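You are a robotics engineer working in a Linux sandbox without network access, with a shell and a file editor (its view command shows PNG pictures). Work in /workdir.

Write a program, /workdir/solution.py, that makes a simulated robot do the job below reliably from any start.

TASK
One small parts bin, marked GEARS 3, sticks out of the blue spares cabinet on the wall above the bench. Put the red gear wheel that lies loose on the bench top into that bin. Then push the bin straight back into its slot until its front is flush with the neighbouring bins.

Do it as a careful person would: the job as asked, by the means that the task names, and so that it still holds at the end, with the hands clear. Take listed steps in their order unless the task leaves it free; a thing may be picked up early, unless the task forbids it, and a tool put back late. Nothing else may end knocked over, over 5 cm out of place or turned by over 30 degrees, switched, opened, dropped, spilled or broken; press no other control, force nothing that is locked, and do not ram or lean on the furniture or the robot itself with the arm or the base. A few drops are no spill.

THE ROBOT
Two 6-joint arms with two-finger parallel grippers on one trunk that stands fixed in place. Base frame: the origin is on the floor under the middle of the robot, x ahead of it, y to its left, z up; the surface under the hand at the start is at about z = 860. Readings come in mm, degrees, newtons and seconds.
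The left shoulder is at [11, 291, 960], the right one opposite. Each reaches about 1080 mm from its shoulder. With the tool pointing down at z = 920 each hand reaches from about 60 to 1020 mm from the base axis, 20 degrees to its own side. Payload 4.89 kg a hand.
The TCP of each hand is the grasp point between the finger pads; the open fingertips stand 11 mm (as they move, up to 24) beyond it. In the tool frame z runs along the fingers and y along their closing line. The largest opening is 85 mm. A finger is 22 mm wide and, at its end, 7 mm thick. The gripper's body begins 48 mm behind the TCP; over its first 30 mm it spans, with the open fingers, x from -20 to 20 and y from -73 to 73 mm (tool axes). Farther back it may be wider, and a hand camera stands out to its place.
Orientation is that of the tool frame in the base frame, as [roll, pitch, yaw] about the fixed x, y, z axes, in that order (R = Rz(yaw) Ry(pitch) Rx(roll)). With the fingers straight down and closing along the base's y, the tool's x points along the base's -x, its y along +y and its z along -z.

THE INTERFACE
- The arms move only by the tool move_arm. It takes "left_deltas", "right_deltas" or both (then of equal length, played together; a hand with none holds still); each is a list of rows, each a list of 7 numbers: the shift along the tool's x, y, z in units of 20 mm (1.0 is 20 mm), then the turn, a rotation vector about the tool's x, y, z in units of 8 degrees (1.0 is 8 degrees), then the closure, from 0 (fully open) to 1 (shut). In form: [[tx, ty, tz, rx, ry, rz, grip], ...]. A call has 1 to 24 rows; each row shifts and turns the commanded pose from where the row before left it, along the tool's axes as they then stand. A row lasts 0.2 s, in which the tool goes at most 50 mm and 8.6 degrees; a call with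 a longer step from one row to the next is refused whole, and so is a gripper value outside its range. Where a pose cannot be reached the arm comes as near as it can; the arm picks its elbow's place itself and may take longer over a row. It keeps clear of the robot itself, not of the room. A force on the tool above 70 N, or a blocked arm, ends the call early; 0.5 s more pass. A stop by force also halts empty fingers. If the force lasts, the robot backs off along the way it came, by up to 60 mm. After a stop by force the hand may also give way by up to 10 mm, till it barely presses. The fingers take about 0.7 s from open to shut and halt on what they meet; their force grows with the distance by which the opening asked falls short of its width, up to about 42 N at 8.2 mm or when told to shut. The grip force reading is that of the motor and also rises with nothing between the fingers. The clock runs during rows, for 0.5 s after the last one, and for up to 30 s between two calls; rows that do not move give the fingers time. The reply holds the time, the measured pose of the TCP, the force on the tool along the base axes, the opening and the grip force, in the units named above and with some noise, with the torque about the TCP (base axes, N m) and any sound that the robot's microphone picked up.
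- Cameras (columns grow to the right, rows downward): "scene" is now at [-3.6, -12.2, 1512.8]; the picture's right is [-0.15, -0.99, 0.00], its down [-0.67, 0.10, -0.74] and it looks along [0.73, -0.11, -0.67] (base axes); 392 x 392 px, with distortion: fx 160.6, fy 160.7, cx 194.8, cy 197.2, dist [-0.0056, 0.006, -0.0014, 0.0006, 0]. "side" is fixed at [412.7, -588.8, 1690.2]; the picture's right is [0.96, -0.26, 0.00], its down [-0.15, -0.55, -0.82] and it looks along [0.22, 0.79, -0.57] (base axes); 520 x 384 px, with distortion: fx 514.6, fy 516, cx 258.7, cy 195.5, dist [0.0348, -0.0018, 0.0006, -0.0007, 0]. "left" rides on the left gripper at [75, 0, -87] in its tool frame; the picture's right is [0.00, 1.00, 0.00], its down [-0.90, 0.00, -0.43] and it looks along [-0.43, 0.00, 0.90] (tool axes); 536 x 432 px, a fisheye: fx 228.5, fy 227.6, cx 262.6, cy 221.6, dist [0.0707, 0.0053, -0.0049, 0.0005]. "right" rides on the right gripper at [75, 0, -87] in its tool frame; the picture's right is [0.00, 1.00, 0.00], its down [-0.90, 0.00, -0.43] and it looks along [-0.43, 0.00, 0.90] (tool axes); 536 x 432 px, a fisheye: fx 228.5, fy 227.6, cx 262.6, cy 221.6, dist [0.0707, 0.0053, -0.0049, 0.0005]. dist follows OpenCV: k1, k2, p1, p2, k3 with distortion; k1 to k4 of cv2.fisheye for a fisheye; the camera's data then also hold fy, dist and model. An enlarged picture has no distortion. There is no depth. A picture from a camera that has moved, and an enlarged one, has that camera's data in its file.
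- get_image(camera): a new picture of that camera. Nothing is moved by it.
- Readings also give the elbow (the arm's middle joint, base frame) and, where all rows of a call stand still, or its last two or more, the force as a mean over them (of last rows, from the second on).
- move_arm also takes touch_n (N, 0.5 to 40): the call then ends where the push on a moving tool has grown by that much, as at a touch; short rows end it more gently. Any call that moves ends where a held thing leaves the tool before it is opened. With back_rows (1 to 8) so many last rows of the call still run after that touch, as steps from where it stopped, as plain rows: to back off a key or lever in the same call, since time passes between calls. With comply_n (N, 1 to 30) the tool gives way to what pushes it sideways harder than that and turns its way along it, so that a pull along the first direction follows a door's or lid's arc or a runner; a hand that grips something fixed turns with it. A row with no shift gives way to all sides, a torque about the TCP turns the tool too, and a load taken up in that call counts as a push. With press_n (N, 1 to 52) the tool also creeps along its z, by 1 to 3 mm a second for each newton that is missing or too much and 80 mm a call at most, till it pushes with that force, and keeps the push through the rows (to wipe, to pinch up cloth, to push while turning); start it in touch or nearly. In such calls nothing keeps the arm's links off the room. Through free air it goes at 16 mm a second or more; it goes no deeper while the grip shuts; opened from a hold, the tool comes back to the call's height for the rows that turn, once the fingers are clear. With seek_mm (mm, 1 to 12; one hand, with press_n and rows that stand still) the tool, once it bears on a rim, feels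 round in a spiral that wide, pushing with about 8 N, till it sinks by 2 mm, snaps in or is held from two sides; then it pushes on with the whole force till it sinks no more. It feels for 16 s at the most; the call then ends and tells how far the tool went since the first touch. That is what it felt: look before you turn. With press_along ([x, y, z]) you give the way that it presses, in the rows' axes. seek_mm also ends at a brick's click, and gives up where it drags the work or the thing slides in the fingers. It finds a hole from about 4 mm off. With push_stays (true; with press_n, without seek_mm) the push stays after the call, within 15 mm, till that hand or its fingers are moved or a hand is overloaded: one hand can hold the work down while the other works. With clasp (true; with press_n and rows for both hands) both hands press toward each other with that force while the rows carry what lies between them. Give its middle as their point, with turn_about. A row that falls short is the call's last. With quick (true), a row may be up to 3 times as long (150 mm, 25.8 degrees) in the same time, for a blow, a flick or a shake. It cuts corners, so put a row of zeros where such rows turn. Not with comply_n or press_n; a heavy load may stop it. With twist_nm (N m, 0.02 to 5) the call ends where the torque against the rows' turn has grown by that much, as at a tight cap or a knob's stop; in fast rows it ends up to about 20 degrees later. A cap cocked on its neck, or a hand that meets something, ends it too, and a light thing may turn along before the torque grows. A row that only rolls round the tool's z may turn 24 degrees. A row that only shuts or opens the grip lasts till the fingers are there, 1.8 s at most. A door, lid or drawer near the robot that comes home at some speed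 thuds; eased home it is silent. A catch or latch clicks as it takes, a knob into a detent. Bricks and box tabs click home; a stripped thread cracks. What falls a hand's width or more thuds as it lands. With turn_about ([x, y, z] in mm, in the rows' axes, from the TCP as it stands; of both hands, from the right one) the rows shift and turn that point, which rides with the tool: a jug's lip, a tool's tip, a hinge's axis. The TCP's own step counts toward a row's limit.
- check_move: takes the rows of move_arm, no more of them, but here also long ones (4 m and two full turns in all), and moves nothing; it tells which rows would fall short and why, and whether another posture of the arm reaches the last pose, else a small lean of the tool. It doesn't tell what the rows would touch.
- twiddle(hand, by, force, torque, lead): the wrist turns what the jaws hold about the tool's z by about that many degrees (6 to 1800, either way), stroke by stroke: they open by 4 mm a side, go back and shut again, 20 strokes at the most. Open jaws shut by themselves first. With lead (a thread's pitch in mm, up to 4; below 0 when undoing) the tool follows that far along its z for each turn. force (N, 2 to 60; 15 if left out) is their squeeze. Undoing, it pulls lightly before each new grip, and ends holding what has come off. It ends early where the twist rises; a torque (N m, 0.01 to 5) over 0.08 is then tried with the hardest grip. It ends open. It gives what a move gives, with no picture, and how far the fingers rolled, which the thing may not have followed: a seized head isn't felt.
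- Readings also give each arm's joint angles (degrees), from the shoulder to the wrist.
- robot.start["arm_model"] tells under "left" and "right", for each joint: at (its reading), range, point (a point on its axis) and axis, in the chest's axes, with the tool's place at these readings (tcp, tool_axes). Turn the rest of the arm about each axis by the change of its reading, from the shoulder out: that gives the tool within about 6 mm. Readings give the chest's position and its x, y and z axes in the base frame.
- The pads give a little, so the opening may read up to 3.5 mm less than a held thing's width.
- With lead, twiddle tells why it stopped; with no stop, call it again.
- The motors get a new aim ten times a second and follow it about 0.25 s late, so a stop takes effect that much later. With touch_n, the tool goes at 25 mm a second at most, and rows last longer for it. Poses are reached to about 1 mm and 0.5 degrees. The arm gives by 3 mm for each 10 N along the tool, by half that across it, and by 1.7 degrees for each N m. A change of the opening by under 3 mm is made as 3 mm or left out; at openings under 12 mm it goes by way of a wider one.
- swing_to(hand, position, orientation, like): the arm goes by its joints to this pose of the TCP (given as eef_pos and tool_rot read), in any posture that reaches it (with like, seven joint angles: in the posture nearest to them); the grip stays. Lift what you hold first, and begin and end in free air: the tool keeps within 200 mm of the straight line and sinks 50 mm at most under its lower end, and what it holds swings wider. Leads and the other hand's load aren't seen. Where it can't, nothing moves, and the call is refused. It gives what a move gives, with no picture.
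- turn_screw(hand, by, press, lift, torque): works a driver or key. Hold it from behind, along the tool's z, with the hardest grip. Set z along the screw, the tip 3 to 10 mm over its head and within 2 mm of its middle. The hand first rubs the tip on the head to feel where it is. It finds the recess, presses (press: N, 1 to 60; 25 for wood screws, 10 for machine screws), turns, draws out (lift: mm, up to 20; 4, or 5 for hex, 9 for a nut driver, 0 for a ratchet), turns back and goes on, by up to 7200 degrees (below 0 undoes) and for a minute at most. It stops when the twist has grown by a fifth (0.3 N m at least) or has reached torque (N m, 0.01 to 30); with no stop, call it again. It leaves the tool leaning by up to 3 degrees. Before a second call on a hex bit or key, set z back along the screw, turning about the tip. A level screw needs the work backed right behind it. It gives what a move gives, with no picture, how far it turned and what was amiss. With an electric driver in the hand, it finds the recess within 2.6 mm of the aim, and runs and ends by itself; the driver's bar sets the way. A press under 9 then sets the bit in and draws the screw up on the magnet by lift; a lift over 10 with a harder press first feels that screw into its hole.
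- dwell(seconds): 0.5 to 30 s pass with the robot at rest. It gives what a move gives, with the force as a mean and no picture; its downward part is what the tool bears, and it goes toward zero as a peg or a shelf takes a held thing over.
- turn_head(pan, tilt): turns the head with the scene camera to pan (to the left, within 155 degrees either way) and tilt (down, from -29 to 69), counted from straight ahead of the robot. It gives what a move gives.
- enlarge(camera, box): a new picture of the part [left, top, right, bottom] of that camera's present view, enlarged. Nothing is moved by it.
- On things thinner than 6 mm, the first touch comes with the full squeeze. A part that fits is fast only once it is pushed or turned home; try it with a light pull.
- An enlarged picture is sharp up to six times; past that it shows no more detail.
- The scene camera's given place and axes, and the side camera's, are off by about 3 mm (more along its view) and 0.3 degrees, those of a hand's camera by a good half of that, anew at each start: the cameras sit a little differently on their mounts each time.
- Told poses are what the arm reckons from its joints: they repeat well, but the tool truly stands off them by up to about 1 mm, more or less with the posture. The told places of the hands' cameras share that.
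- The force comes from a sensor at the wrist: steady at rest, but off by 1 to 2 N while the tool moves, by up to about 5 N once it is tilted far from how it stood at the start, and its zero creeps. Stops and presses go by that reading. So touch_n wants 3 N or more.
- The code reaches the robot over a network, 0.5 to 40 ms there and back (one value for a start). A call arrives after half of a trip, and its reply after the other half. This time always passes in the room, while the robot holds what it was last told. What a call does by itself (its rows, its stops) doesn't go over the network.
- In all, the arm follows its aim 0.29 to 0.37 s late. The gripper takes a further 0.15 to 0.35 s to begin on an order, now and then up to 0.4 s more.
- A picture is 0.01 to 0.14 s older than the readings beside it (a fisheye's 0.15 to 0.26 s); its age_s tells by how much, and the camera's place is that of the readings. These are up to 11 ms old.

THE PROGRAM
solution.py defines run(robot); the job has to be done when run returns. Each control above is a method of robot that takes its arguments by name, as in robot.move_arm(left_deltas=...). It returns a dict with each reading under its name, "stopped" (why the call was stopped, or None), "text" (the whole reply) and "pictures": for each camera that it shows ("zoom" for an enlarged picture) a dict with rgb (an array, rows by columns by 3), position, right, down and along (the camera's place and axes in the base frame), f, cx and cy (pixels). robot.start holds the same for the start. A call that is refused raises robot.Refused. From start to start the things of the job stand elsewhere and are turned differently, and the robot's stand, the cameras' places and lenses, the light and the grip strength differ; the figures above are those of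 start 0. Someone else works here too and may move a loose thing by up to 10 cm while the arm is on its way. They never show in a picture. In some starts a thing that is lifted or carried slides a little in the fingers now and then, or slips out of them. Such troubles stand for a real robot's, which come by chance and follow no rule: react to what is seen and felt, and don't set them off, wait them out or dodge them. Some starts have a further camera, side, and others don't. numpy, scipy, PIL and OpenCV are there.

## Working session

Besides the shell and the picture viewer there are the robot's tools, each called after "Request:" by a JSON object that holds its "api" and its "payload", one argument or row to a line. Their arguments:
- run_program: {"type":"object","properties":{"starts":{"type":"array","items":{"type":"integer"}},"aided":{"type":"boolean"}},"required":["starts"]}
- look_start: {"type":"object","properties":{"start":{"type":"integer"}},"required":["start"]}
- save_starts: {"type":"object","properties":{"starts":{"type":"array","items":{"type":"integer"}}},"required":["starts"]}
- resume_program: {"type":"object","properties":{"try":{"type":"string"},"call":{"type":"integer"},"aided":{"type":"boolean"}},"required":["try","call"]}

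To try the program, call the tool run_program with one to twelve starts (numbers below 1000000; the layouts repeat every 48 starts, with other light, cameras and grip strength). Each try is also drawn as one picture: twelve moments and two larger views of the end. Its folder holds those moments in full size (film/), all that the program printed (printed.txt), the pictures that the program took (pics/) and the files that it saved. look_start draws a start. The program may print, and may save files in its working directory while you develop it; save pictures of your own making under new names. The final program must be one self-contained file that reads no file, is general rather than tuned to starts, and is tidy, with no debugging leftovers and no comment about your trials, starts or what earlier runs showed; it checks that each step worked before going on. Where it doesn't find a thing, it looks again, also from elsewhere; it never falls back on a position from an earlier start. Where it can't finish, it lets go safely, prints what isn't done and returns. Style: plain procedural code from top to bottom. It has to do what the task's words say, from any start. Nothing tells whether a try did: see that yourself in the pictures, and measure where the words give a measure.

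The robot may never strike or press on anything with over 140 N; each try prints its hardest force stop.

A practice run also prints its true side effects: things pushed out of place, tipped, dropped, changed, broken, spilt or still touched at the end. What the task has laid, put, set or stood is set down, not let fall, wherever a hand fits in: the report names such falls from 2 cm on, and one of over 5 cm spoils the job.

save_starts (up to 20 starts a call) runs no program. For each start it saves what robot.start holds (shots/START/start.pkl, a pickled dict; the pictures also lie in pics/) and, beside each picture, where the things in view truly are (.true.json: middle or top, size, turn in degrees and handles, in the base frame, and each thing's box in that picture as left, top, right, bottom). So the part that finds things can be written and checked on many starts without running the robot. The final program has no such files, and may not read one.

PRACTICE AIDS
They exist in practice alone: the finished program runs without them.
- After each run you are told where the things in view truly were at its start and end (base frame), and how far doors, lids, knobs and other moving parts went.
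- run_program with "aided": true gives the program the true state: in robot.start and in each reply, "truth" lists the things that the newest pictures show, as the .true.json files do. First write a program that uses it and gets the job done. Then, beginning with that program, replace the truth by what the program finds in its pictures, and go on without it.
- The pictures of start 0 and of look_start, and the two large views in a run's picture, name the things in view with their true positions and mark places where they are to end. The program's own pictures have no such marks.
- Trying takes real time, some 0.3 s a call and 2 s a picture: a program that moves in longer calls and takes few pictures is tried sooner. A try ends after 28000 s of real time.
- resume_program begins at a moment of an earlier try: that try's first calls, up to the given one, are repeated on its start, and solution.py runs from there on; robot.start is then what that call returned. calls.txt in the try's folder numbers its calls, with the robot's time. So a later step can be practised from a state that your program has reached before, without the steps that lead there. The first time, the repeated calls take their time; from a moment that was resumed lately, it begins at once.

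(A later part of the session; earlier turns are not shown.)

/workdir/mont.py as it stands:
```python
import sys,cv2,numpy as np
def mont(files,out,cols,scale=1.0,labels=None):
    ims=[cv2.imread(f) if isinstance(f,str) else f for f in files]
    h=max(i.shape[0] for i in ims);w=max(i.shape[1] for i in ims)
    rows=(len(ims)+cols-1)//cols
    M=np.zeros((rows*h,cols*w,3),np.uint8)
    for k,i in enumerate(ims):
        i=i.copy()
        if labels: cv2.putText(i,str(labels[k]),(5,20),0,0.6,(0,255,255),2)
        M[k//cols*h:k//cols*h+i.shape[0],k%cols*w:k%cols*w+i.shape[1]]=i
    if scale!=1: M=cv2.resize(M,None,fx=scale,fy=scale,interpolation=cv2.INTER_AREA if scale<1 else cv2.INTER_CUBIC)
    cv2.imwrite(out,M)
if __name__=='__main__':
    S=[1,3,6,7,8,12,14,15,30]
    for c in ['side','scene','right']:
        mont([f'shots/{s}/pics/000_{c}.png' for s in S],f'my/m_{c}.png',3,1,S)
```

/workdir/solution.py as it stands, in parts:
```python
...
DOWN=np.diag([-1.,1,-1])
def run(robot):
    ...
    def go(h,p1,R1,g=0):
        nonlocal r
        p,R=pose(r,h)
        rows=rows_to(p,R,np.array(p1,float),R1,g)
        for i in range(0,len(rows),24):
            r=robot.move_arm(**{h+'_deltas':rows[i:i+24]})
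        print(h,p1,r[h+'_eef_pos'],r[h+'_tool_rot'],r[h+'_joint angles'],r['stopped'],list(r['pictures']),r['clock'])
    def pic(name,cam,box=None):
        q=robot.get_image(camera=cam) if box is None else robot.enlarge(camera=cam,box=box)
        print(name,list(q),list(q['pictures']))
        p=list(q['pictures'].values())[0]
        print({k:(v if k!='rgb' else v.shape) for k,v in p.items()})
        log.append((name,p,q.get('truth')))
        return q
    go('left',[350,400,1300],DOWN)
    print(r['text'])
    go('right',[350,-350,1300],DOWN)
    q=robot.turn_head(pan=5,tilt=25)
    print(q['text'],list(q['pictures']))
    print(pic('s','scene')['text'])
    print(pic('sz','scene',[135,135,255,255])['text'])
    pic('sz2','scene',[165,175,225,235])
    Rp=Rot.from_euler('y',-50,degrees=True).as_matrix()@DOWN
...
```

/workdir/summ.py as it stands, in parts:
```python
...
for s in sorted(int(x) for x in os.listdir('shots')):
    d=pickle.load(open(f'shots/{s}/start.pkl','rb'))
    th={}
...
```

Request:
{"api": "run_program", "payload": {
  "starts": [0],
  "aided": true
}}

```text
start 0: the program ran to its end; ended at 21 s after 27 calls; force stops 0; side effects: none; picture: runs/004_start0/film.png
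truly, at the start (base frame, mm): gear wheel middle [694.0, 85.0, 864.0], turned 120.0 degrees; gears three drawer middle [756.0, 70.0, 1151.0], slid to 100.0 (shut 0.0, open 110.0); toy carousel top middle [441.0, 180.0, 995.0], turned to -0.0 degrees (shut 0.0, open 360.0); toy carousel battery lid middle [435.0, 97.0, 943.0], turned to -0.0 degrees (shut 0.0, open 100.0)
truly, at the end (base frame, mm): gear wheel middle [694.0, 85.0, 864.0], turned 120.0 degrees; gears three drawer middle [756.0, 70.0, 1151.0], slid to 100.0 (shut 0.0, open 110.0); gear wheel middle [818.0, -4.0, 1145.0], turned -53.0 degrees; battery charger left contact clip middle [694.0, 5.0, 990.0], turned to 100.0 degrees (shut 0.0, open 100.0); motors three drawer middle [856.0, 70.0, 1207.0], slid to -0.0 (shut 0.0, open 110.0); knobs three drawer middle [856.0, 70.0, 1263.0], slid to 0.0 (shut 0.0, open 110.0); spare wheel middle [818.0, -4.0, 1091.0], turned -56.0 degrees; toy carousel top middle [441.0, 180.0, 995.0], turned to -0.0 degrees (shut 0.0, open 360.0); motors four drawer middle [856.0, -22.0, 1207.0], slid to -0.0 (shut 0.0, open 110.0); motors two drawer middle [856.0, 162.0, 1207.0], slid to -0.0 (shut 0.0, open 110.0); knobs four drawer middle [856.0, -22.0, 1263.0], slid to 0.0 (shut 0.0, open 110.0); knobs two drawer middle [856.0, 162.0, 1263.0], slid to 0.0 (shut 0.0, open 110.0); gears four drawer middle [856.0, -22.0, 1151.0], slid to -0.0 (shut 0.0, open 110.0); gears two drawer middle [856.0, 162.0, 1151.0], slid to 0.0 (shut 0.0, open 110.0); gear wheel middle [818.0, -96.0, 1145.0], turned -75.0 degrees; battery charger right contact clip middle [694.0, -85.0, 990.0], turned to 100.0 degrees (shut 0.0, open 100.0)
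truly, parts that move: gears three drawer slides from 0 (shut) to 110 (open) mm: 100 at the start, 100 to 100 on the way, 100 at the end; toy carousel top turns from 0 (shut) to 360 (open) degrees: -0 at the start, -0 to -0 on the way, -0 at the end; toy carousel battery lid turns from 0 (shut) to 100 (open) degrees: -0 at the start, -0 to -0 on the way, -0 at the end; battery tester contact slide slides from 0 (shut) to 26 (open) mm: -0 at the start, -0 to -0 on the way, -0 at the end; yellow-labelled return carton front flap turns from 0 (shut) to 260 (open) degrees: 104 at the start, 104 to 104 on the way, 104 at the end; battery charger left contact clip turns from 0 (shut) to 100 (open) degrees: 100 at the start, 100 to 100 on the way, 100 at the end; battery charger right contact clip turns from 0 (shut) to 100 (open) degrees: 100 at the start, 100 to 100 on the way, 100 at the end; toy carousel switch turns from 0 (shut) to 90 (open) degrees: 0 at the start, 0 to 0 on the way, 0 at the end
4.0, 8.0], 'yaw': -53.0, 'tilt': 0, 'foot_top_z': [1141.0, 1149.0]}, {'name': 'battery charger left contact clip', 'centre': [694.0, 5.0, 990.0], 'handles': [[705.0, 5.0, 1003.0]], 'moves': 'turns', 'axis': [0.0, 1.0, 0.0], 'pivot': [686.0, 5.0, 957.0], 'now': 100.0, 'shut_open': [0.0, 100.0]}, {'name': 'motors three drawer', 'centre': [856.0, 70.0, 1207.0], 'handles': [[776.0, 70.0, 1210.0]], 'moves': 'slides', 'axis': [-1.0, 0.0, 0.0], 'now': -0.0, 'shut_open': [0.0, 110.0]}, {'name': 'knobs three drawer', 'centre': [856.0, 70.0, 1263.0], 'handles': [[776.0, 70.0, 1266.0]], 'moves': 'slides', 'axis': [-1.0, 0.0, 0.0], 'now': 0.0, 'shut_open': [0.0, 110.0]}, {'name': 'spare wheel', 'centre': [818.0, -4.0, 1091.0], 'size': [34.0, 34.0, 13.0], 'yaw': -56.0, 'tilt': 0, 'foot_top_z':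 [1085.0, 1098.0]}, {'name': 'toy carousel top', 'centre': [441.0, 180.0, 995.0], 'moves': 'turns', 'axis': [0.0, 0.0, 1.0], 'pivot': [441.0, 180.0, 860.0], 'now': -0.0, 'shut_open': [0.0, 360.0]}, {'name': 'motors four drawer', 'centre': [856.0, -22.0, 1207.0], 'handles': [[776.0, -22.0, 1210.0]], 'moves': 'slides', 'axis': [-1.0, 0.0, 0.0], 'now': -0.0, 'shut_open': [0.0, 110.0]}, {'name': 'motors two drawer', 'centre': [856.0, 162.0, 1207.0], 'handles': [[776.0, 162.0, 1210.0]], 'moves': 'slides', 'axis': [-1.0, 0.0, 0.0], 'now': -0.0, 'shut_open': [0.0, 110.0]}, {'name': 'knobs four drawer', 'centre': [856.0, -22.0, 1263.0], 'handles': [[776.0, -22.0, 1266.0]], 'moves': 'slides', 'axis': [-1.0, 0.0, 0.0], 'now': 0.0, 'shut_open': [0.0, 110.0]}, {'name': 'knobs two drawer', 'centre': [856.0, 162.0, 1263.0], 'handles': [[776.0, 162.0, 1266.0]], 'moves': 'slides', 'axis': [-1.0, 0.0, 0.0], 'now': 0.0, 'shut_open': [0.0, 110.0]}, {'name': 'gears four drawer', 'centre': [856.0, -22.0, 1151.0], 'handles': [[776.0, -22.0, 1154.0]], 'moves': 'slides', 'axis': [-1.0, 0.0, 0.0], 'now': -0.0, 'shut_open': [0.0, 110.0]}, {'name': 'gears two drawer', 'centre': [856.0, 162.0, 1151.0], 'handles': [[776.0, 162.0, 1154.0]], 'moves': 'slides', 'axis': [-1.0, 0.0, 0.0], 'now': 0.0, 'shut_open': [0.0, 110.0]}, {'name': 'gear wheel', 'centre': [818.0, -96.0, 1145.0], 'size': [24.0, 24.0, 8.0], 'yaw': -75.0, 'tilt': 0, 'foot_top_z': [1141.0, 1149.0]}, {'name': 'battery charger right contact clip', 'centre': [694.0, -85.0, 990.0], 'handles': [[705.0, -85.0, 1003.0]], 'moves': 'turns', 'axis': [0.0, 1.0, 0.0], 'pivot': [686.0, -85.0, 957.0], 'now': 100.0, 'shut_open': [0.0, 100.0]}], 'pictures': {}}
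```

```bash
cd /workdir; cut -c1-420 runs/004_start0/printed.txt; ls runs/004_start0 runs/004_start0/pics runs/004_start0/film; cat runs/004_start0/calls.txt | cut -c1-200 | head
```

```text
left [350, 400, 1300] [350.1, 400.2, 1300.4] [-179.8, 0.0, 180.0] [-23.7, -25.2, 0.0, 84.9, 59.7, 89.8, -23.8] None [] 2.5
clock: 2.5
left_eef_pos: [350.1, 400.2, 1300.4]
left_tool_rot: [-179.8, 0.0, 180.0]
left_force: [0.4, -0.2, -0.1]
left_wrist_torque: [0.03, 0.05, 0.02]
left_opening: 85.2
left_finger_force: 0.2
left_joint angles: [-23.7, -25.2, 0.0, 84.9, 59.7, 89.8, -23.8]
left_elbow: [-103.0, 341.1, 1345.0]
right_eef_pos: [376.8, -91.3, 1391.6]
right_tool_rot: [-180.0, 0.0, -180.0]
right_force: [-0.4, 0.2, -0.3]
right_wrist_torque: [-0.03, -0.05, -0.01]
right_opening: 85.2
right_finger_force: 0.1
right_joint angles: [29.0, 4.7, 0.0, 45.7, 50.4, 90.0, 28.9]
right_elbow: [86.9, -397.1, 1384.0]
left joints allow a turn about the tool's z of: [150.0, -190.0]
chest position: [-0.1, 0.0, 960.2]
chest axes: [[1.0, 0.0, 0.0], [0.0, 1.0, 0.0], [0.0, 0.0, 1.0]]
head pan, tilt: [-8.5, 42.4]
right [350, -350, 1300] [349.8, -350.3, 1299.7] [179.8, 0.0, -180.0] [-13.4, -24.3, 0.0, 84.5, 60.3, 89.8, -13.4] None [] 5.2
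clock: 6.3
left_eef_pos: [350.2, 400.0, 1300.3]
left_tool_rot: [-180.0, 0.0, -180.0]
left_force: [0.2, -0.3, -0.4]
left_wrist_torque: [0.04, 0.01, 0.02]
left_opening: 85.2
left_finger_force: 0.1
left_joint angles: [-23.6, -25.2, 0.0, 84.9, 59.8, 90.0, -23.5]
left_elbow: [-103.0, 341.1, 1345.0]
right_eef_pos: [350.0, -350.1, 1299.7]
right_tool_rot: [-180.0, 0.0, -180.0]
right_force: [0.2, 0.4, 0.0]
right_wrist_torque: [-0.06, 0.04, 0.0]
right_opening: 85.2
right_finger_force: 0.0
right_joint angles: [-13.2, -24.2, 0.0, 84.5, 60.3, 90.0, -13.2]
right_elbow: [-107.9, -372.8, 1347.8]
chest position: [-0.1, 0.0, 960.2]
chest axes: [[1.0, 0.0, 0.0], [0.0, 1.0, 0.0], [0.0, 0.0, 1.0]]
head pan, tilt: [5.0, 25.0] []
s ['stopped', 'text', 'taken', 'truth', 'pictures'] ['scene']
{'position': array([   5.8,    8.1, 1539.6]), 'right': array([ 0.0879, -0.9961,  0.    ]), 'down': array([-0.4216, -0.0372, -0.906 ]), 'along': array([ 0.9025,  0.0796, -0.4232]), 'f': 160.6, 'cx': 194.8, 'cy': 197.2, 'fy': 160.7, 'dist': array([-0.0056,  0.006 , -0.0014,  0.0006,  0.    ]), 'model': 'radial', 'age_s': 0.028, 'rgb': (392, 392, 3)}
taken
sz ['stopped', 'text', '3.26 times; it has an f, cx and cy of its own', 'truth', 'pictures'] ['zoom']
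{'position': array([   5.8,    8.1, 1539.6]), 'right': array([ 0.0879, -0.9961,  0.    ]), 'down': array([-0.4215, -0.0372, -0.906 ]), 'along': array([ 0.9025,  0.0797, -0.4232]), 'f': 523.8, 'cx': 195.3, 'cy': 202.7, 'age_s': 0.038, 'rgb': (392, 392, 3)}
3.26 times; it has an f, cx and cy of its own
sz2 ['stopped', 'text', '6.52 times; it has an f, cx and cy of its own', 'truth', 'pictures'] ['zoom']
{'position': array([   5.8,    8.1, 1539.6]), 'right': array([ 0.0879, -0.9961,  0.    ]), 'down': array([-0.4215, -0.0372, -0.9061]), 'along': array([ 0.9025,  0.0797, -0.4232]), 'f': 1047.7, 'cx': 194.6, 'cy': 145.0, 'age_s': 0.048, 'rgb': (392, 392, 3)}
right [500, 0, 1200] [499.1, -0.6, 1198.5] [-179.5, 49.9, -179.4] [42.9, 2.2, 0.0, 102.0, 145.1, 121.4, 30.5] None [] 9.8
r ['stopped', 'text', 'taken', 'truth', 'pictures'] ['right']
{'position': array([ 383.7,   -2.2, 1196.9]), 'right': array([-0.0039,  1.    , -0.0068]), 'down': array([0.2519, 0.0075, 0.9677]), 'along': array([ 0.9677,  0.0021, -0.2519]), 'f': 228.5, 'cx': 262.6, 'cy': 221.6, 'fy': 227.6, 'dist': array([ 0.0707,  0.0053, -0.0049,  0.0005]), 'model': 'fisheye', 'age_s': 0.22, 'rgb': (432, 536, 3)}
rz ['stopped', 'text', '1.98 times; it has an f, cx and cy of its own', 'truth', 'pictures'] ['zoom']
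{'position': array([ 383.8,   -2.2, 1196.9]), 'right': array([-0.004 ,  1.    , -0.0068]), 'down': array([0.2519, 0.0075, 0.9677]), 'along': array([ 0.9677,  0.0022, -0.2519]), 'f': 452.4, 'cx': 212.9, 'cy': 324.3, 'age_s': 0.23, 'rgb': (536, 536, 3)}
side ['stopped', 'text', 'taken', 'truth', 'pictures'] ['side']
{'position': array([ 412.7, -588.8, 1690.2]), 'right': array([ 0.9647, -0.2632,  0.    ]), 'down': array([-0.1492, -0.5468, -0.8239]), 'along': array([ 0.2168,  0.7948, -0.5668]), 'f': 514.6, 'cx': 258.7, 'cy': 195.5, 'fy': 516.0, 'dist': array([ 0.0348, -0.0018,  0.0006, -0.0007,  0.    ]), 'model': 'radial', 'age_s': 0.062, 'rgb': (384, 520, 3)}
sidez ['stopped', 'text', '1.93 times; it has an f, cx and cy of its own', 'truth', 'pictures'] ['zoom']
{'position': array([ 412.7, -588.8, 1690.2]), 'right': array([ 0.9647, -0.2632,  0.    ]), 'down': array([-0.1492, -0.5468, -0.8239]), 'along': array([ 0.2168,  0.7948, -0.5668]), 'f': 995.6, 'cx': 64.8, 'cy': 145.5, 'age_s': 0.072, 'rgb': (385, 520, 3)}
right [580, 70, 1220] [581.0, 69.8, 1220.3] [179.9, 50.0, 179.5] [42.6, 15.9, 0.0, 82.8, 139.8, 121.4, 30.9] None [] 11.3
r2 ['stopped', 'text', 'taken', 'truth', 'pictures'] ['right']
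{'position': array([ 465.9,   69.3, 1218.5]), 'right': array([6.2e-03, 1.0e+00, 7.0e-04]), 'down': array([ 0.2498, -0.0022,  0.9683]), 'along': array([ 0.9683, -0.0058, -0.2498]), 'f': 228.5, 'cx': 262.6, 'cy': 221.6, 'fy': 227.6, 'dist': array([ 0.0707,  0.0053, -0.0049,  0.0005]), 'model': 'fisheye', 'age_s': 0.213, 'rgb': (432, 536, 3)}
rz2 ['stopped', 'text', '2.34 times; it has an f, cx and cy of its own', 'truth', 'pictures'] ['zoom']
{'position': array([ 466. ,   69.3, 1218.5]), 'right': array([6.2e-03, 1.0e+00, 7.0e-04]), 'down': array([ 0.2498, -0.0021,  0.9683]), 'along': array([ 0.9683, -0.0058, -0.2498]), 'f': 534.5, 'cx': 251.5, 'cy': 331.6, 'age_s': 0.223, 'rgb': (536, 536, 3)}
side2 ['stopped', 'text', 'taken', 'truth', 'pictures'] ['side']
{'position': array([ 412.7, -588.8, 1690.2]), 'right': array([ 0.9647, -0.2632,  0.    ]), 'down': array([-0.1492, -0.5468, -0.8239]), 'along': array([ 0.2168,  0.7948, -0.5668]), 'f': 514.6, 'cx': 258.7, 'cy': 195.5, 'fy': 516.0, 'dist': array([ 0.0348, -0.0018,  0.0006, -0.0007,  0.    ]), 'model': 'radial', 'age_s': 0.088, 'rgb': (384, 520, 3)}
0.2 68.4 0.1 [581.2, 69.8, 1220.0] 12.6
0.4 51.2 0.1 [581.2, 69.8, 1220.0] 14.1
0.5 42.0 0.1 [581.2, 69.8, 1220.0] 15.1
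g0.5 ['stopped', 'text', 'taken', 'truth', 'pictures'] ['right']
{'position': array([ 466.1,   69.3, 1218.3]), 'right': array([6.e-03, 1.e+00, 7.e-04]), 'down': array([ 0.2495, -0.0022,  0.9684]), 'along': array([ 0.9684, -0.0056, -0.2496]), 'f': 228.5, 'cx': 262.6, 'cy': 221.6, 'fy': 227.6, 'dist': array([ 0.0707,  0.0053, -0.0049,  0.0005]), 'model': 'fisheye', 'age_s': 0.23, 'rgb': (432, 536, 3)}
0.6 34.0 0.1 [581.2, 69.8, 1220.0] 16.8
0.7 25.2 0.0 [581.2, 69.8, 1220.0] 18.2
g0.7 ['stopped', 'text', 'taken', 'truth', 'pictures'] ['right']
{'position': array([ 466.1,   69.3, 1218.3]), 'right': array([6.e-03, 1.e+00, 7.e-04]), 'down': array([ 0.2495, -0.0021,  0.9684]), 'along': array([ 0.9684, -0.0056, -0.2496]), 'f': 228.5, 'cx': 262.6, 'cy': 221.6, 'fy': 227.6, 'dist': array([ 0.0707,  0.0053, -0.0049,  0.0005]), 'model': 'fisheye', 'age_s': 0.226, 'rgb': (432, 536, 3)}
0.8 17.2 0.1 [581.3, 69.8, 1220.0] 19.5
1.0 0.0 31.7 [581.3, 69.8, 1220.0] 20.8
g1 ['stopped', 'text', 'taken', 'truth', 'pictures'] ['right']
{'position': array([ 466.1,   69.3, 1218.3]), 'right': array([6.e-03, 1.e+00, 7.e-04]), 'down': array([ 0.2495, -0.0022,  0.9684]), 'along': array([ 0.9684, -0.0056, -0.2495]), 'f': 228.5, 'cx': 262.6, 'cy': 221.6, 'fy': 227.6, 'dist': array([ 0.0707,  0.0053, -0.0049,  0.0005]), 'model': 'fisheye', 'age_s': 0.235, 'rgb': (432, 536, 3)}
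right hand would fall short: row 1 (row 1: joint 3 at its end (1 is at the shoulder); short by 60.0 mm and 0.0 degrees; no clear posture reaches the last pose from here)
{'stopped': None, 'text': 'every row is in reach', 'every row is in reach': '', 'truth': [{'name': 'gear wheel', 'centre': [694.0, 85.0, 864.0], 'size': [24.0, 24.0, 8.0], 'yaw': 120.0, 'tilt': 0, 'foot_top_z': [860.0, 868.0]}, {'name': 'gears three drawer', 'centre': [756.0, 70.0, 1151.0], 'handles': [[676.0, 70.0, 1154.0]], 'moves': 'slides', 'axis': [-1.0, 0.0, 0.0], 'now': 100.0, 'shut_open': [0.0, 110.0]}, {'nam
runs/004_start0:
calls.txt
film
film.png
log.pkl
pics
printed.txt
solution.py

runs/004_start0/film:
00_0s.png
01_0s.png
02_5s.png
03_5s.png
04_6s.png
05_6s.png
06_11s.png
07_11s.png
08_17s.png
09_17s.png
10_21s.png
11_21s.png

runs/004_start0/pics:
000_left.json
000_left.png
000_right.json
000_right.png
000_scene.json
000_scene.png
000_side.json
000_side.png
005_scene.json
005_scene.png
006_zoom.json
006_zoom.png
007_zoom.json
007_zoom.png
009_right.json
009_right.png
010_zoom.json
010_zoom.png
011_side.json
011_side.png
012_zoom.json
012_zoom.png
014_right.json
014_right.png
015_zoom.json
015_zoom.png
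016_side.json
016_side.png
021_right.json
021_right.png
025_right.json
025_right.png
028_right.json
028_right.png
1 2.5 s move_arm
2 5.2 s move_arm
3 6.3 s turn_head
4 6.3 s get_image
5 6.4 s enlarge
6 6.4 s enlarge
7 9.8 s move_arm
8 9.8 s get_image
9 9.8 s enlarge
10 9.9 s get_image
```

```bash
cd /workdir; python3 - <<'E'
from mont import mont
n=['005_scene','006_zoom','007_zoom','009_right','010_zoom','012_zoom','015_zoom','016_side','025_right']
mont([f'runs/004_start0/pics/{c}.png' for c in n],'my/a.png',3,1,n)
E
```

```text
(no output)
```

View /workdir/my/a.png

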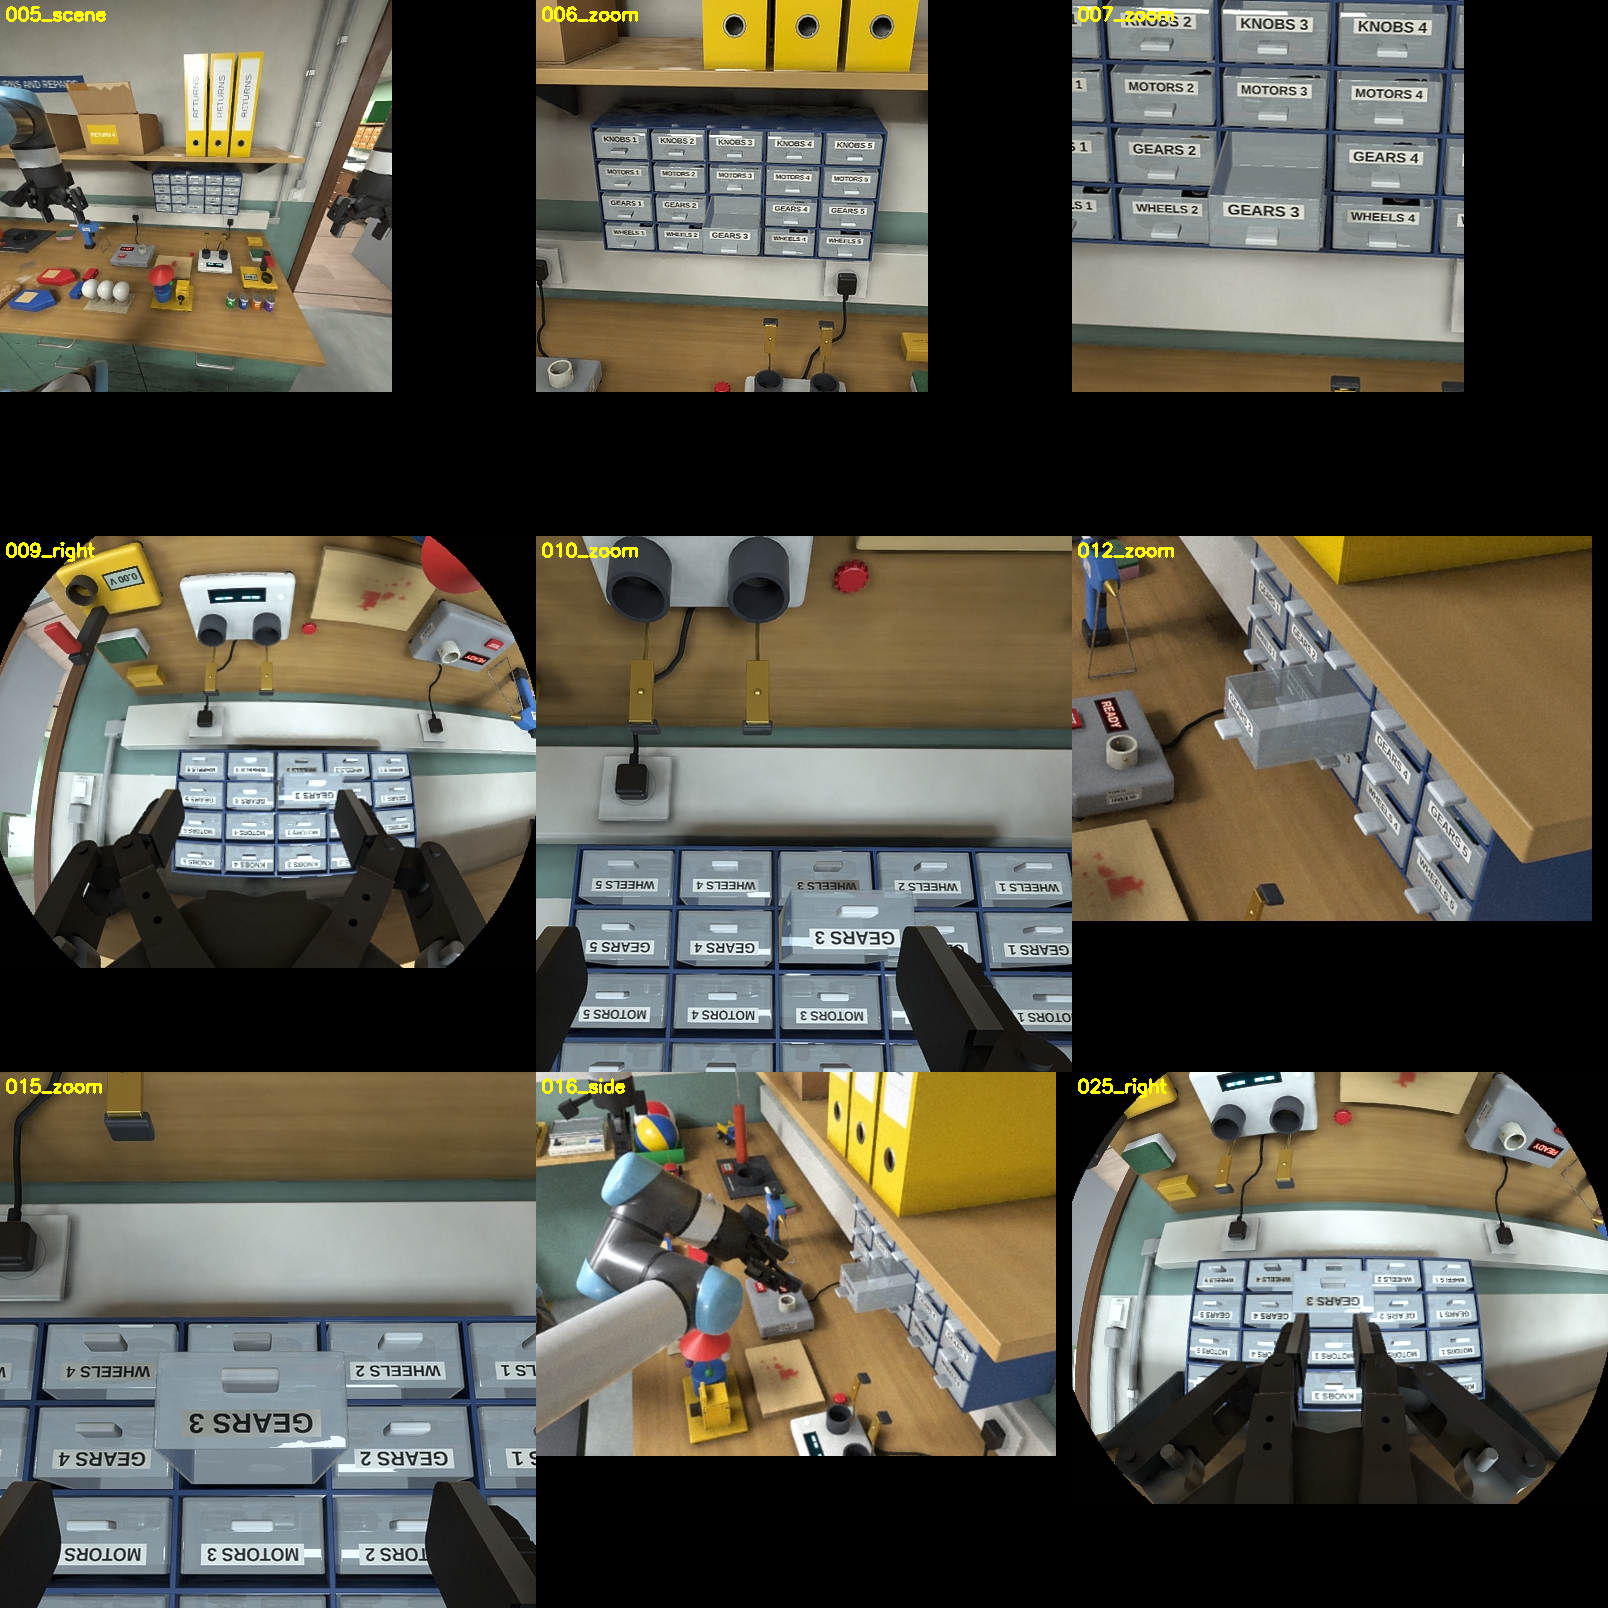

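```bash
cd /workdir; cat > lib.py <<'E'
import numpy as np, cv2, pickle, json, glob
from mont import mont
def project(pic,P):
    d=np.asarray(P,float)-pic['position']
    x,y,z=d@pic['right'],d@pic['down'],d@pic['along']
    m=pic.get('model')
    if m=='fisheye':
        r=np.hypot(x,y)+1e-9;t=np.arctan2(r,z);k=pic['dist']
        s=t*(1+k[0]*t**2+k[1]*t**4+k[2]*t**6+k[3]*t**8)/r
        a,b=x*s,y*s
    else:
        z=np.maximum(z,1e-3);a,b=x/z,y/z
        if m=='radial':
            k1,k2,p1,p2,k3=pic['dist'];r2=a*a+b*b;s=1+k1*r2+k2*r2**2+k3*r2**3
            a,b=a*s+2*p1*a*b+p2*(r2+2*a*a),b*s+p1*(r2+2*b*b)+2*p2*a*b
    return np.stack([pic['f']*a+pic['cx'],pic.get('fy',pic['f'])*b+pic['cy']],-1)
def ray(pic,u,v):
    K=np.array([[pic['f'],0,pic['cx']],[0,pic.get('fy',pic['f']),pic['cy']],[0,0,1]]);p=np.array([[[u,v]]],float)
    m=pic.get('model')
    if m=='fisheye': a,b=cv2.fisheye.undistortPoints(p,K,np.array(pic['dist']))[0,0]
    else: a,b=cv2.undistortPoints(p,K,np.array(pic.get('dist',[0,0,0,0.])))[0,0]
    d=a*pic['right']+b*pic['down']+pic['along'];return d/np.linalg.norm(d)
def tri(obs):
    A=np.zeros((3,3));b=np.zeros(3)
    for p,u,v in obs:
        d=ray(p,u,v);M=np.eye(3)-np.outer(d,d);A+=M;b+=M@p['position']
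    X=np.linalg.solve(A,b)
    return X.round(1),[np.round(project(p,X)-(u,v),1) for p,u,v in obs]
def load(base):
    p=json.load(open(base+'.json'))
    p={k:(np.array(v) if isinstance(v,list) else v) for k,v in p.items()}
    p['rgb']=cv2.imread(base+'.png')[:,:,::-1].copy();return p
def sample(pic,P):
    uv=project(pic,P).astype(np.float32)
    return cv2.remap(pic['rgb'],uv[...,0],uv[...,1],cv2.INTER_CUBIC)
def start(s): return pickle.load(open(f'shots/{s}/start.pkl','rb'))
def truth(s):
    th={}
    for f in glob.glob(f'shots/{s%48}/pics/*.true.json'):
        for t in json.load(open(f))['things']: th.setdefault(t['name'],t)
    return th
def room(s):
    t=truth(s)['gears three drawer'];u=-np.array(t['axis']);u/=np.linalg.norm(u)
    c=np.array(t['centre'])+u*(t['now']-70);c[2]=0
    return c,np.array([u,np.cross([0,0,1],u),[0,0,1]]).T
def toroom(p,s):
    c,R=room(s);p=dict(p);p['position']=R.T@(p['position']-c)
    for k in('right','down','along'):p[k]=R.T@p[k]
    return p
def grid(im,a0,b0,da,db,step):
    im=im.copy();h,w=im.shape[:2]
    for a in np.arange(np.ceil(min(a0,a0+da*w)/step)*step,max(a0,a0+da*w),step):
        x=int(round((a-a0)/da));cv2.line(im,(x,0),(x,8),(0,255,255),1);cv2.putText(im,'%d'%a,(x-10,20),0,0.35,(0,255,255),1)
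        for b in np.arange(np.ceil(min(b0,b0+db*h)/step)*step,max(b0,b0+db*h),step):
            y=int(round((b-b0)/db));cv2.circle(im,(x,y),1,(0,0,255),-1)
    for b in np.arange(np.ceil(min(b0,b0+db*h)/step)*step,max(b0,b0+db*h),step):
        y=int(round((b-b0)/db));cv2.putText(im,'%d'%b,(0,y+4),0,0.35,(0,255,255),1)
    return im
E
python3 - <<'E'
from lib import *
d='runs/004_start0/pics/'
ims=[]
for x in (786,686):
  for n in ('007_zoom','010_zoom','015_zoom'):
    p=load(d+n)
    Y,Z=np.meshgrid(70+np.arange(65,-65,-.25),np.arange(1245,1115,-.25))
    ims.append(grid(sample(p,np.stack([Y*0+x,Y,Z],-1))[:,:,::-1],65,1245,-.25,-.25,10))
mont(ims,'my/a.png',3)
E
```

```text
(no output)
```

View /workdir/my/a.png

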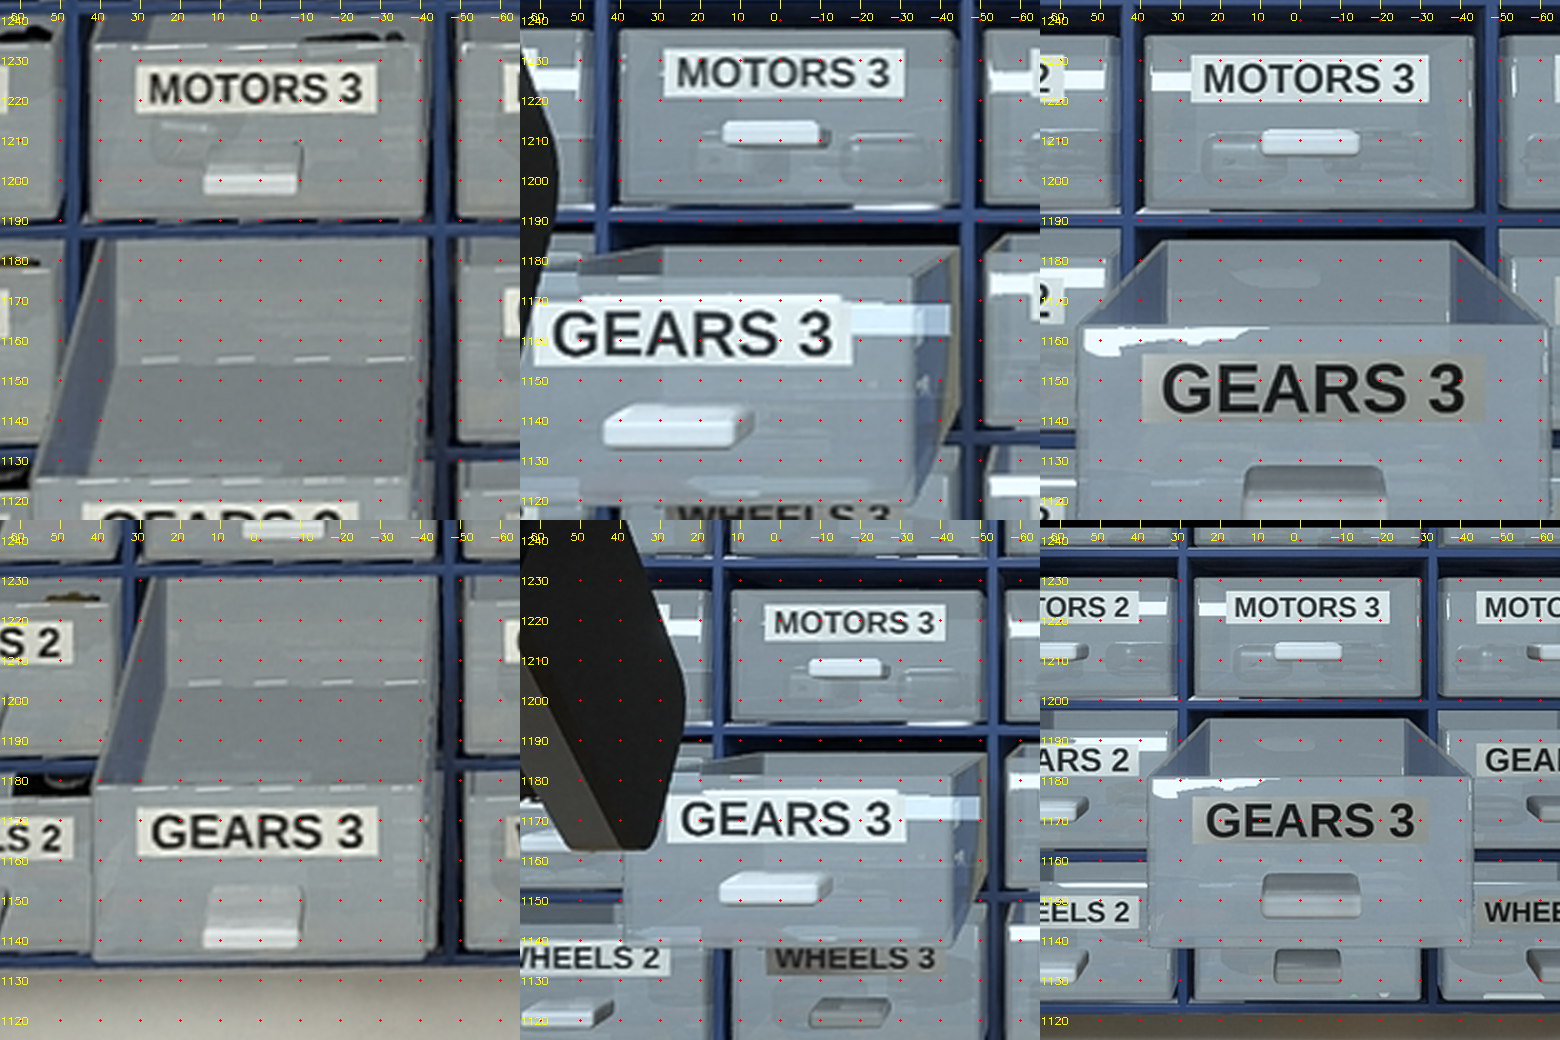

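```bash
cd /workdir; python3 - <<'E'
s=open('solution.py').read()
head=s[:s.index("    go('left',[350,400,1300]")]
head=head.replace("        print(name,list(q),list(q['pictures']))\n","").replace("        print({k:(v if k!='rgb' else v.shape) for k,v in p.items()})\n","").replace("log.append((name,p,q.get('truth')))","log.append((name,p,q.get('truth'),{k:v for k,v in r.items() if k!='pictures'}))")
open('head.py','w').write(head)
open('solution.py','w').write(head+'''
    Rz=lambda a:Rot.from_euler('z',a,degrees=True).as_matrix()
    Ry=lambda a:Rot.from_euler('y',a,degrees=True).as_matrix()
    go('left',[350,450,1300],DOWN)
    go('right',[640,0,1330],DOWN)
    robot.turn_head(pan=0,tilt=8)
    pic('front','scene',[126,126,266,266])
    for g in (0,0.5,0.72,1):
        r=robot.move_arm(right_deltas=[[0,0,0,0,0,0,g]])
        pic('front%g'%g,'scene',[160,190,230,280])
    go('right',[640,0,1330],Rz(90)@DOWN,0.72)
    pic('side','scene',[126,126,266,266])
    pic('side2','scene',[155,190,235,280])
    pic('all','scene')
    go('right',[400,-400,1300],DOWN,0.0)
    pic('shelf','scene',[150,180,300,330])
    pickle.dump(log,open('log.pkl','wb'))
''')
E
```

```text
(no output)
```

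Request:
{"api": "run_program", "payload": {
  "starts": [8]
}}

```text
start 8: the program ran to its end; ended at 18 s after 18 calls; force stops 0; side effects: none; picture: runs/005_start8/film.png
truly, at the start (base frame, mm): gear wheel middle [622.0, -205.0, 864.0], turned 61.0 degrees; gears three drawer middle [956.0, -30.0, 1151.0], slid to 100.0 (shut 0.0, open 110.0); toy carousel top middle [531.0, 80.0, 995.0], turned to -0.0 degrees (shut 0.0, open 360.0)
truly, at the end (base frame, mm): gear wheel middle [622.0, -205.0, 864.0], turned 61.0 degrees; gears three drawer inside top [938.0, -30.0, 1139.0], turned -90.0 degrees; gears three drawer middle [956.0, -30.0, 1151.0], slid to 100.0 (shut 0.0, open 110.0); battery middle [521.0, -350.0, 890.0], turned -74.0 degrees; battery middle [521.0, -300.0, 890.0], turned -96.0 degrees
truly, parts that move: gears three drawer slides from 0 (shut) to 110 (open) mm: 100 at the start, 100 to 100 on the way, 100 at the end; toy carousel top turns from 0 (shut) to 360 (open) degrees: -0 at the start, -0 to -0 on the way, -0 at the end; toy carousel battery lid turns from 0 (shut) to 100 (open) degrees: -0 at the start, -0 to -0 on the way, -0 at the end; toy carousel switch turns from 0 (shut) to 90 (open) degrees: 0 at the start, 0 to 0 on the way, 0 at the end
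left [350, 450, 1300] [350.4, 450.0, 1300.6] [-179.9, 0.0, -180.0] [-33.4, -25.0, 0.0, 84.8, 59.7, 89.9, -33.4] None [] 3.3
right [640, 0, 1330] [578.6, -41.6, 1342.2] [179.9, 0.1, -180.0] [24.0, 39.4, 0.0, 1.6, 41.2, 89.9, 24.0] None [] 6.4
right [640, 0, 1330] [582.6, -38.7, 1338.9] [179.9, 0.5, -173.1] [24.2, 38.2, 0.0, 4.9, 43.6, 90.1, 17.2] None [] 14.1
right [400, -400, 1300] [399.6, -400.6, 1301.1] [180.0, 0.0, -180.0] [-19.9, -18.6, 0.0, 81.2, 62.6, 90.0, -19.9] None [] 17.7
```

```bash
cd /workdir; python3 - <<'E'
open('solution.py','w').write(open('head.py').read()+'''
    Rz=lambda a:Rot.from_euler('z',a,degrees=True).as_matrix()
    Ry=lambda a:Rot.from_euler('y',a,degrees=True).as_matrix()
    go('left',[550,450,1250],DOWN)
    go('left',[550,450,1250],Rz(-70)@Ry(-62)@DOWN)
    go('right',[620,-250,1180],Rz(-70)@DOWN)
    def zoom(name,P,half):
        q=robot.get_image(camera='left')['pictures']['left']
        d=np.array(P)-q['position'];x,y,z=d@q['right'],d@q['down'],d@q['along']
        t=np.arctan2(np.hypot(x,y),z)/np.hypot(x,y)
        u,v=q['cx']+q['f']*x*t,q['cy']+q['f']*y*t
        pic(name,'left',[int(u-half),int(v-half),int(u+half),int(v+half)])
    go('right',[620,-250,1180],Rz(-80)@DOWN)
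    for g in (0,0.5,0.72,1):
        r=robot.move_arm(right_deltas=[[0,0,0,0,0,0,g]])
        zoom('front%g'%g,[620,-250,1240],30)
    zoom('frontall',[620,-250,1320],70)
    go('right',[620,-250,1180],Rz(10)@DOWN,0.72)
    zoom('side',[620,-250,1250],38)
    zoom('sideall',[620,-250,1320],70)
    pic('all','left')
    go('right',[400,-400,1300],DOWN,0.0)
    zoom('shelf',[950,-400,1350],40)
    robot.turn_head(pan=-15,tilt=20)
    pic('shelf2','scene',[116,116,276,276])
    pickle.dump(log,open('log.pkl','wb'))
''')
E
```

```text
(no output)
```

Request:
{"api": "run_program", "payload": {
  "starts": [8],
  "aided": true
}}

```text
start 8: the program ran to its end; ended at 24 s after 29 calls; force stops 0; side effects: none; picture: runs/006_start8/film.png
truly, at the start (base frame, mm): gear wheel middle [622.0, -205.0, 864.0], turned 61.0 degrees; gears three drawer middle [956.0, -30.0, 1151.0], slid to 100.0 (shut 0.0, open 110.0); toy carousel top middle [531.0, 80.0, 995.0], turned to -0.0 degrees (shut 0.0, open 360.0)
truly, at the end (base frame, mm): gear wheel middle [622.0, -205.0, 864.0], turned 61.0 degrees; gears three drawer inside top [938.0, -30.0, 1139.0], turned -90.0 degrees; gears three drawer middle [956.0, -30.0, 1151.0], slid to 100.0 (shut 0.0, open 110.0); light bulb middle [600.0, 364.0, 917.0], turned -90.0 degrees; light bulb middle [600.0, 300.0, 917.0], turned -90.0 degrees; toy boat cabin middle [625.0, 455.0, 877.0], turned 0.0 degrees; light bulb middle [600.0, 236.0, 917.0], turned -90.0 degrees; toy boat cabin middle [700.0, 455.0, 877.0], turned 0.0 degrees; wooden toy boat middle [570.0, 595.0, 877.0], turned -90.0 degrees; bulb stand middle [600.0, 300.0, 875.0], turned -90.0 degrees; cordless glue gun power switch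 middle [900.0, 568.0, 1046.0], turned to 0.0 degrees (shut 0.0, open 90.0); wooden toy boat middle [680.0, 595.0, 877.0], turned -90.0 degrees; battery middle [521.0, -350.0, 890.0], turned -74.0 degrees; battery middle [521.0, -300.0, 890.0], turned -96.0 degrees; lamp tester test key middle [805.0, 345.0, 909.0], slid to -0.0 (shut 0.0, open 3.0)
truly, parts that move: gears three drawer slides from 0 (shut) to 110 (open) mm: 100 at the start, 100 to 100 on the way, 100 at the end; toy carousel top turns from 0 (shut) to 360 (open) degrees: -0 at the start, -0 to -0 on the way, -0 at the end; cordless glue gun power switch turns from 0 (shut) to 90 (open) degrees: 0 at the start, 0 to 0 on the way, 0 at the end; lamp tester test key slides from 0 (shut) to 3 (open) mm: -0 at the start, -0 to -0 on the way, -0 at the end; battery tester contact slide slides from 0 (shut) to 26 (open) mm: -0 at the start, -0 to -0 on the way, -0 at the end; battery charger right contact clip turns from 0 (shut) to 100 (open) degrees: 100 at the start, 100 to 100 on the way, 100 at the end; toy carousel battery lid turns from 0 (shut) to 100 (open) degrees: -0 at the start, -0 to -0 on the way, -0 at the end; battery charger left contact clip turns from 0 (shut) to 100 (open) degrees: 100 at the start, 100 to 100 on the way, 100 at the end
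left [550, 450, 1250] [550.3, 449.3, 1250.4] [-179.9, 0.0, -180.0] [-19.3, -0.6, 0.0, 74.7, 74.0, 89.9, -19.3] None [] 3.7
left [550, 450, 1250] [549.8, 450.5, 1250.2] [179.1, 61.8, 109.2] [-45.4, -1.6, 0.0, 85.5, 45.5, 37.1, -135.3] None [] 7.0
right [620, -250, 1180] [619.7, -249.5, 1179.4] [-179.9, -0.1, 109.9] [3.6, 10.9, 0.0, 72.6, 83.4, 89.9, 73.7] None [] 10.3
right [620, -250, 1180] [620.1, -250.5, 1180.5] [180.0, -0.1, 100.3] [3.6, 10.9, 0.0, 72.5, 83.4, 89.9, 83.2] None [] 11.4
right [620, -250, 1180] [620.1, -250.4, 1180.3] [-179.9, 0.2, -170.1] [3.6, 10.8, 0.0, 72.7, 83.7, 90.1, -6.2] None [] 20.2
right [400, -400, 1300] [399.7, -398.5, 1300.9] [-179.7, -0.1, 179.8] [-19.3, -18.4, 0.0, 81.1, 62.7, 90.3, -19.1] None [] 23.1
```

```bash
cd /workdir; python3 - <<'E'
from lib import *
from scipy.spatial.transform import Rotation as Rot
log=pickle.load(open(sorted(glob.glob('runs/*_start8'))[-1]+'/log.pkl','rb'))
ims=[]
for n,p,t,r in log:
    P=np.array(r['right_eef_pos']);R=Rot.from_euler('xyz',r['right_tool_rot'],degrees=True).as_matrix()
    if n.startswith('front') or n.startswith('side'):
        s=.8 if 'all' in n else .45
        A,Z=np.meshgrid((np.arange(520)-260)*s,(np.arange(520)-520)*s+40)
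        ax=R[:,1] if n.startswith('front') else R[:,0]
        im=sample(p,P+A[...,None]*ax+Z[...,None]*R[:,2])
        im=(255*(im/255.)**.6).astype(np.uint8)
        print(n,(R.T@(p['position']-P)).round())
        ims.append(grid(im[:,:,::-1],-260*s,40-520*s,s,s,20 if s<.5 else 40))
    else: ims.append(p['rgb'][:,:,::-1])
mont(ims[:3]+ims[4:7]+ims[7:],'my/a.png',3)
E
```

```text
front0 [812.  39. -43.]
front0.5 [812.  39. -43.]
front0.72 [812.  39. -43.]
front1 [812.  39. -43.]
frontall [812.  39. -43.]
side [-32. 812. -46.]
sideall [-32. 812. -46.]
```

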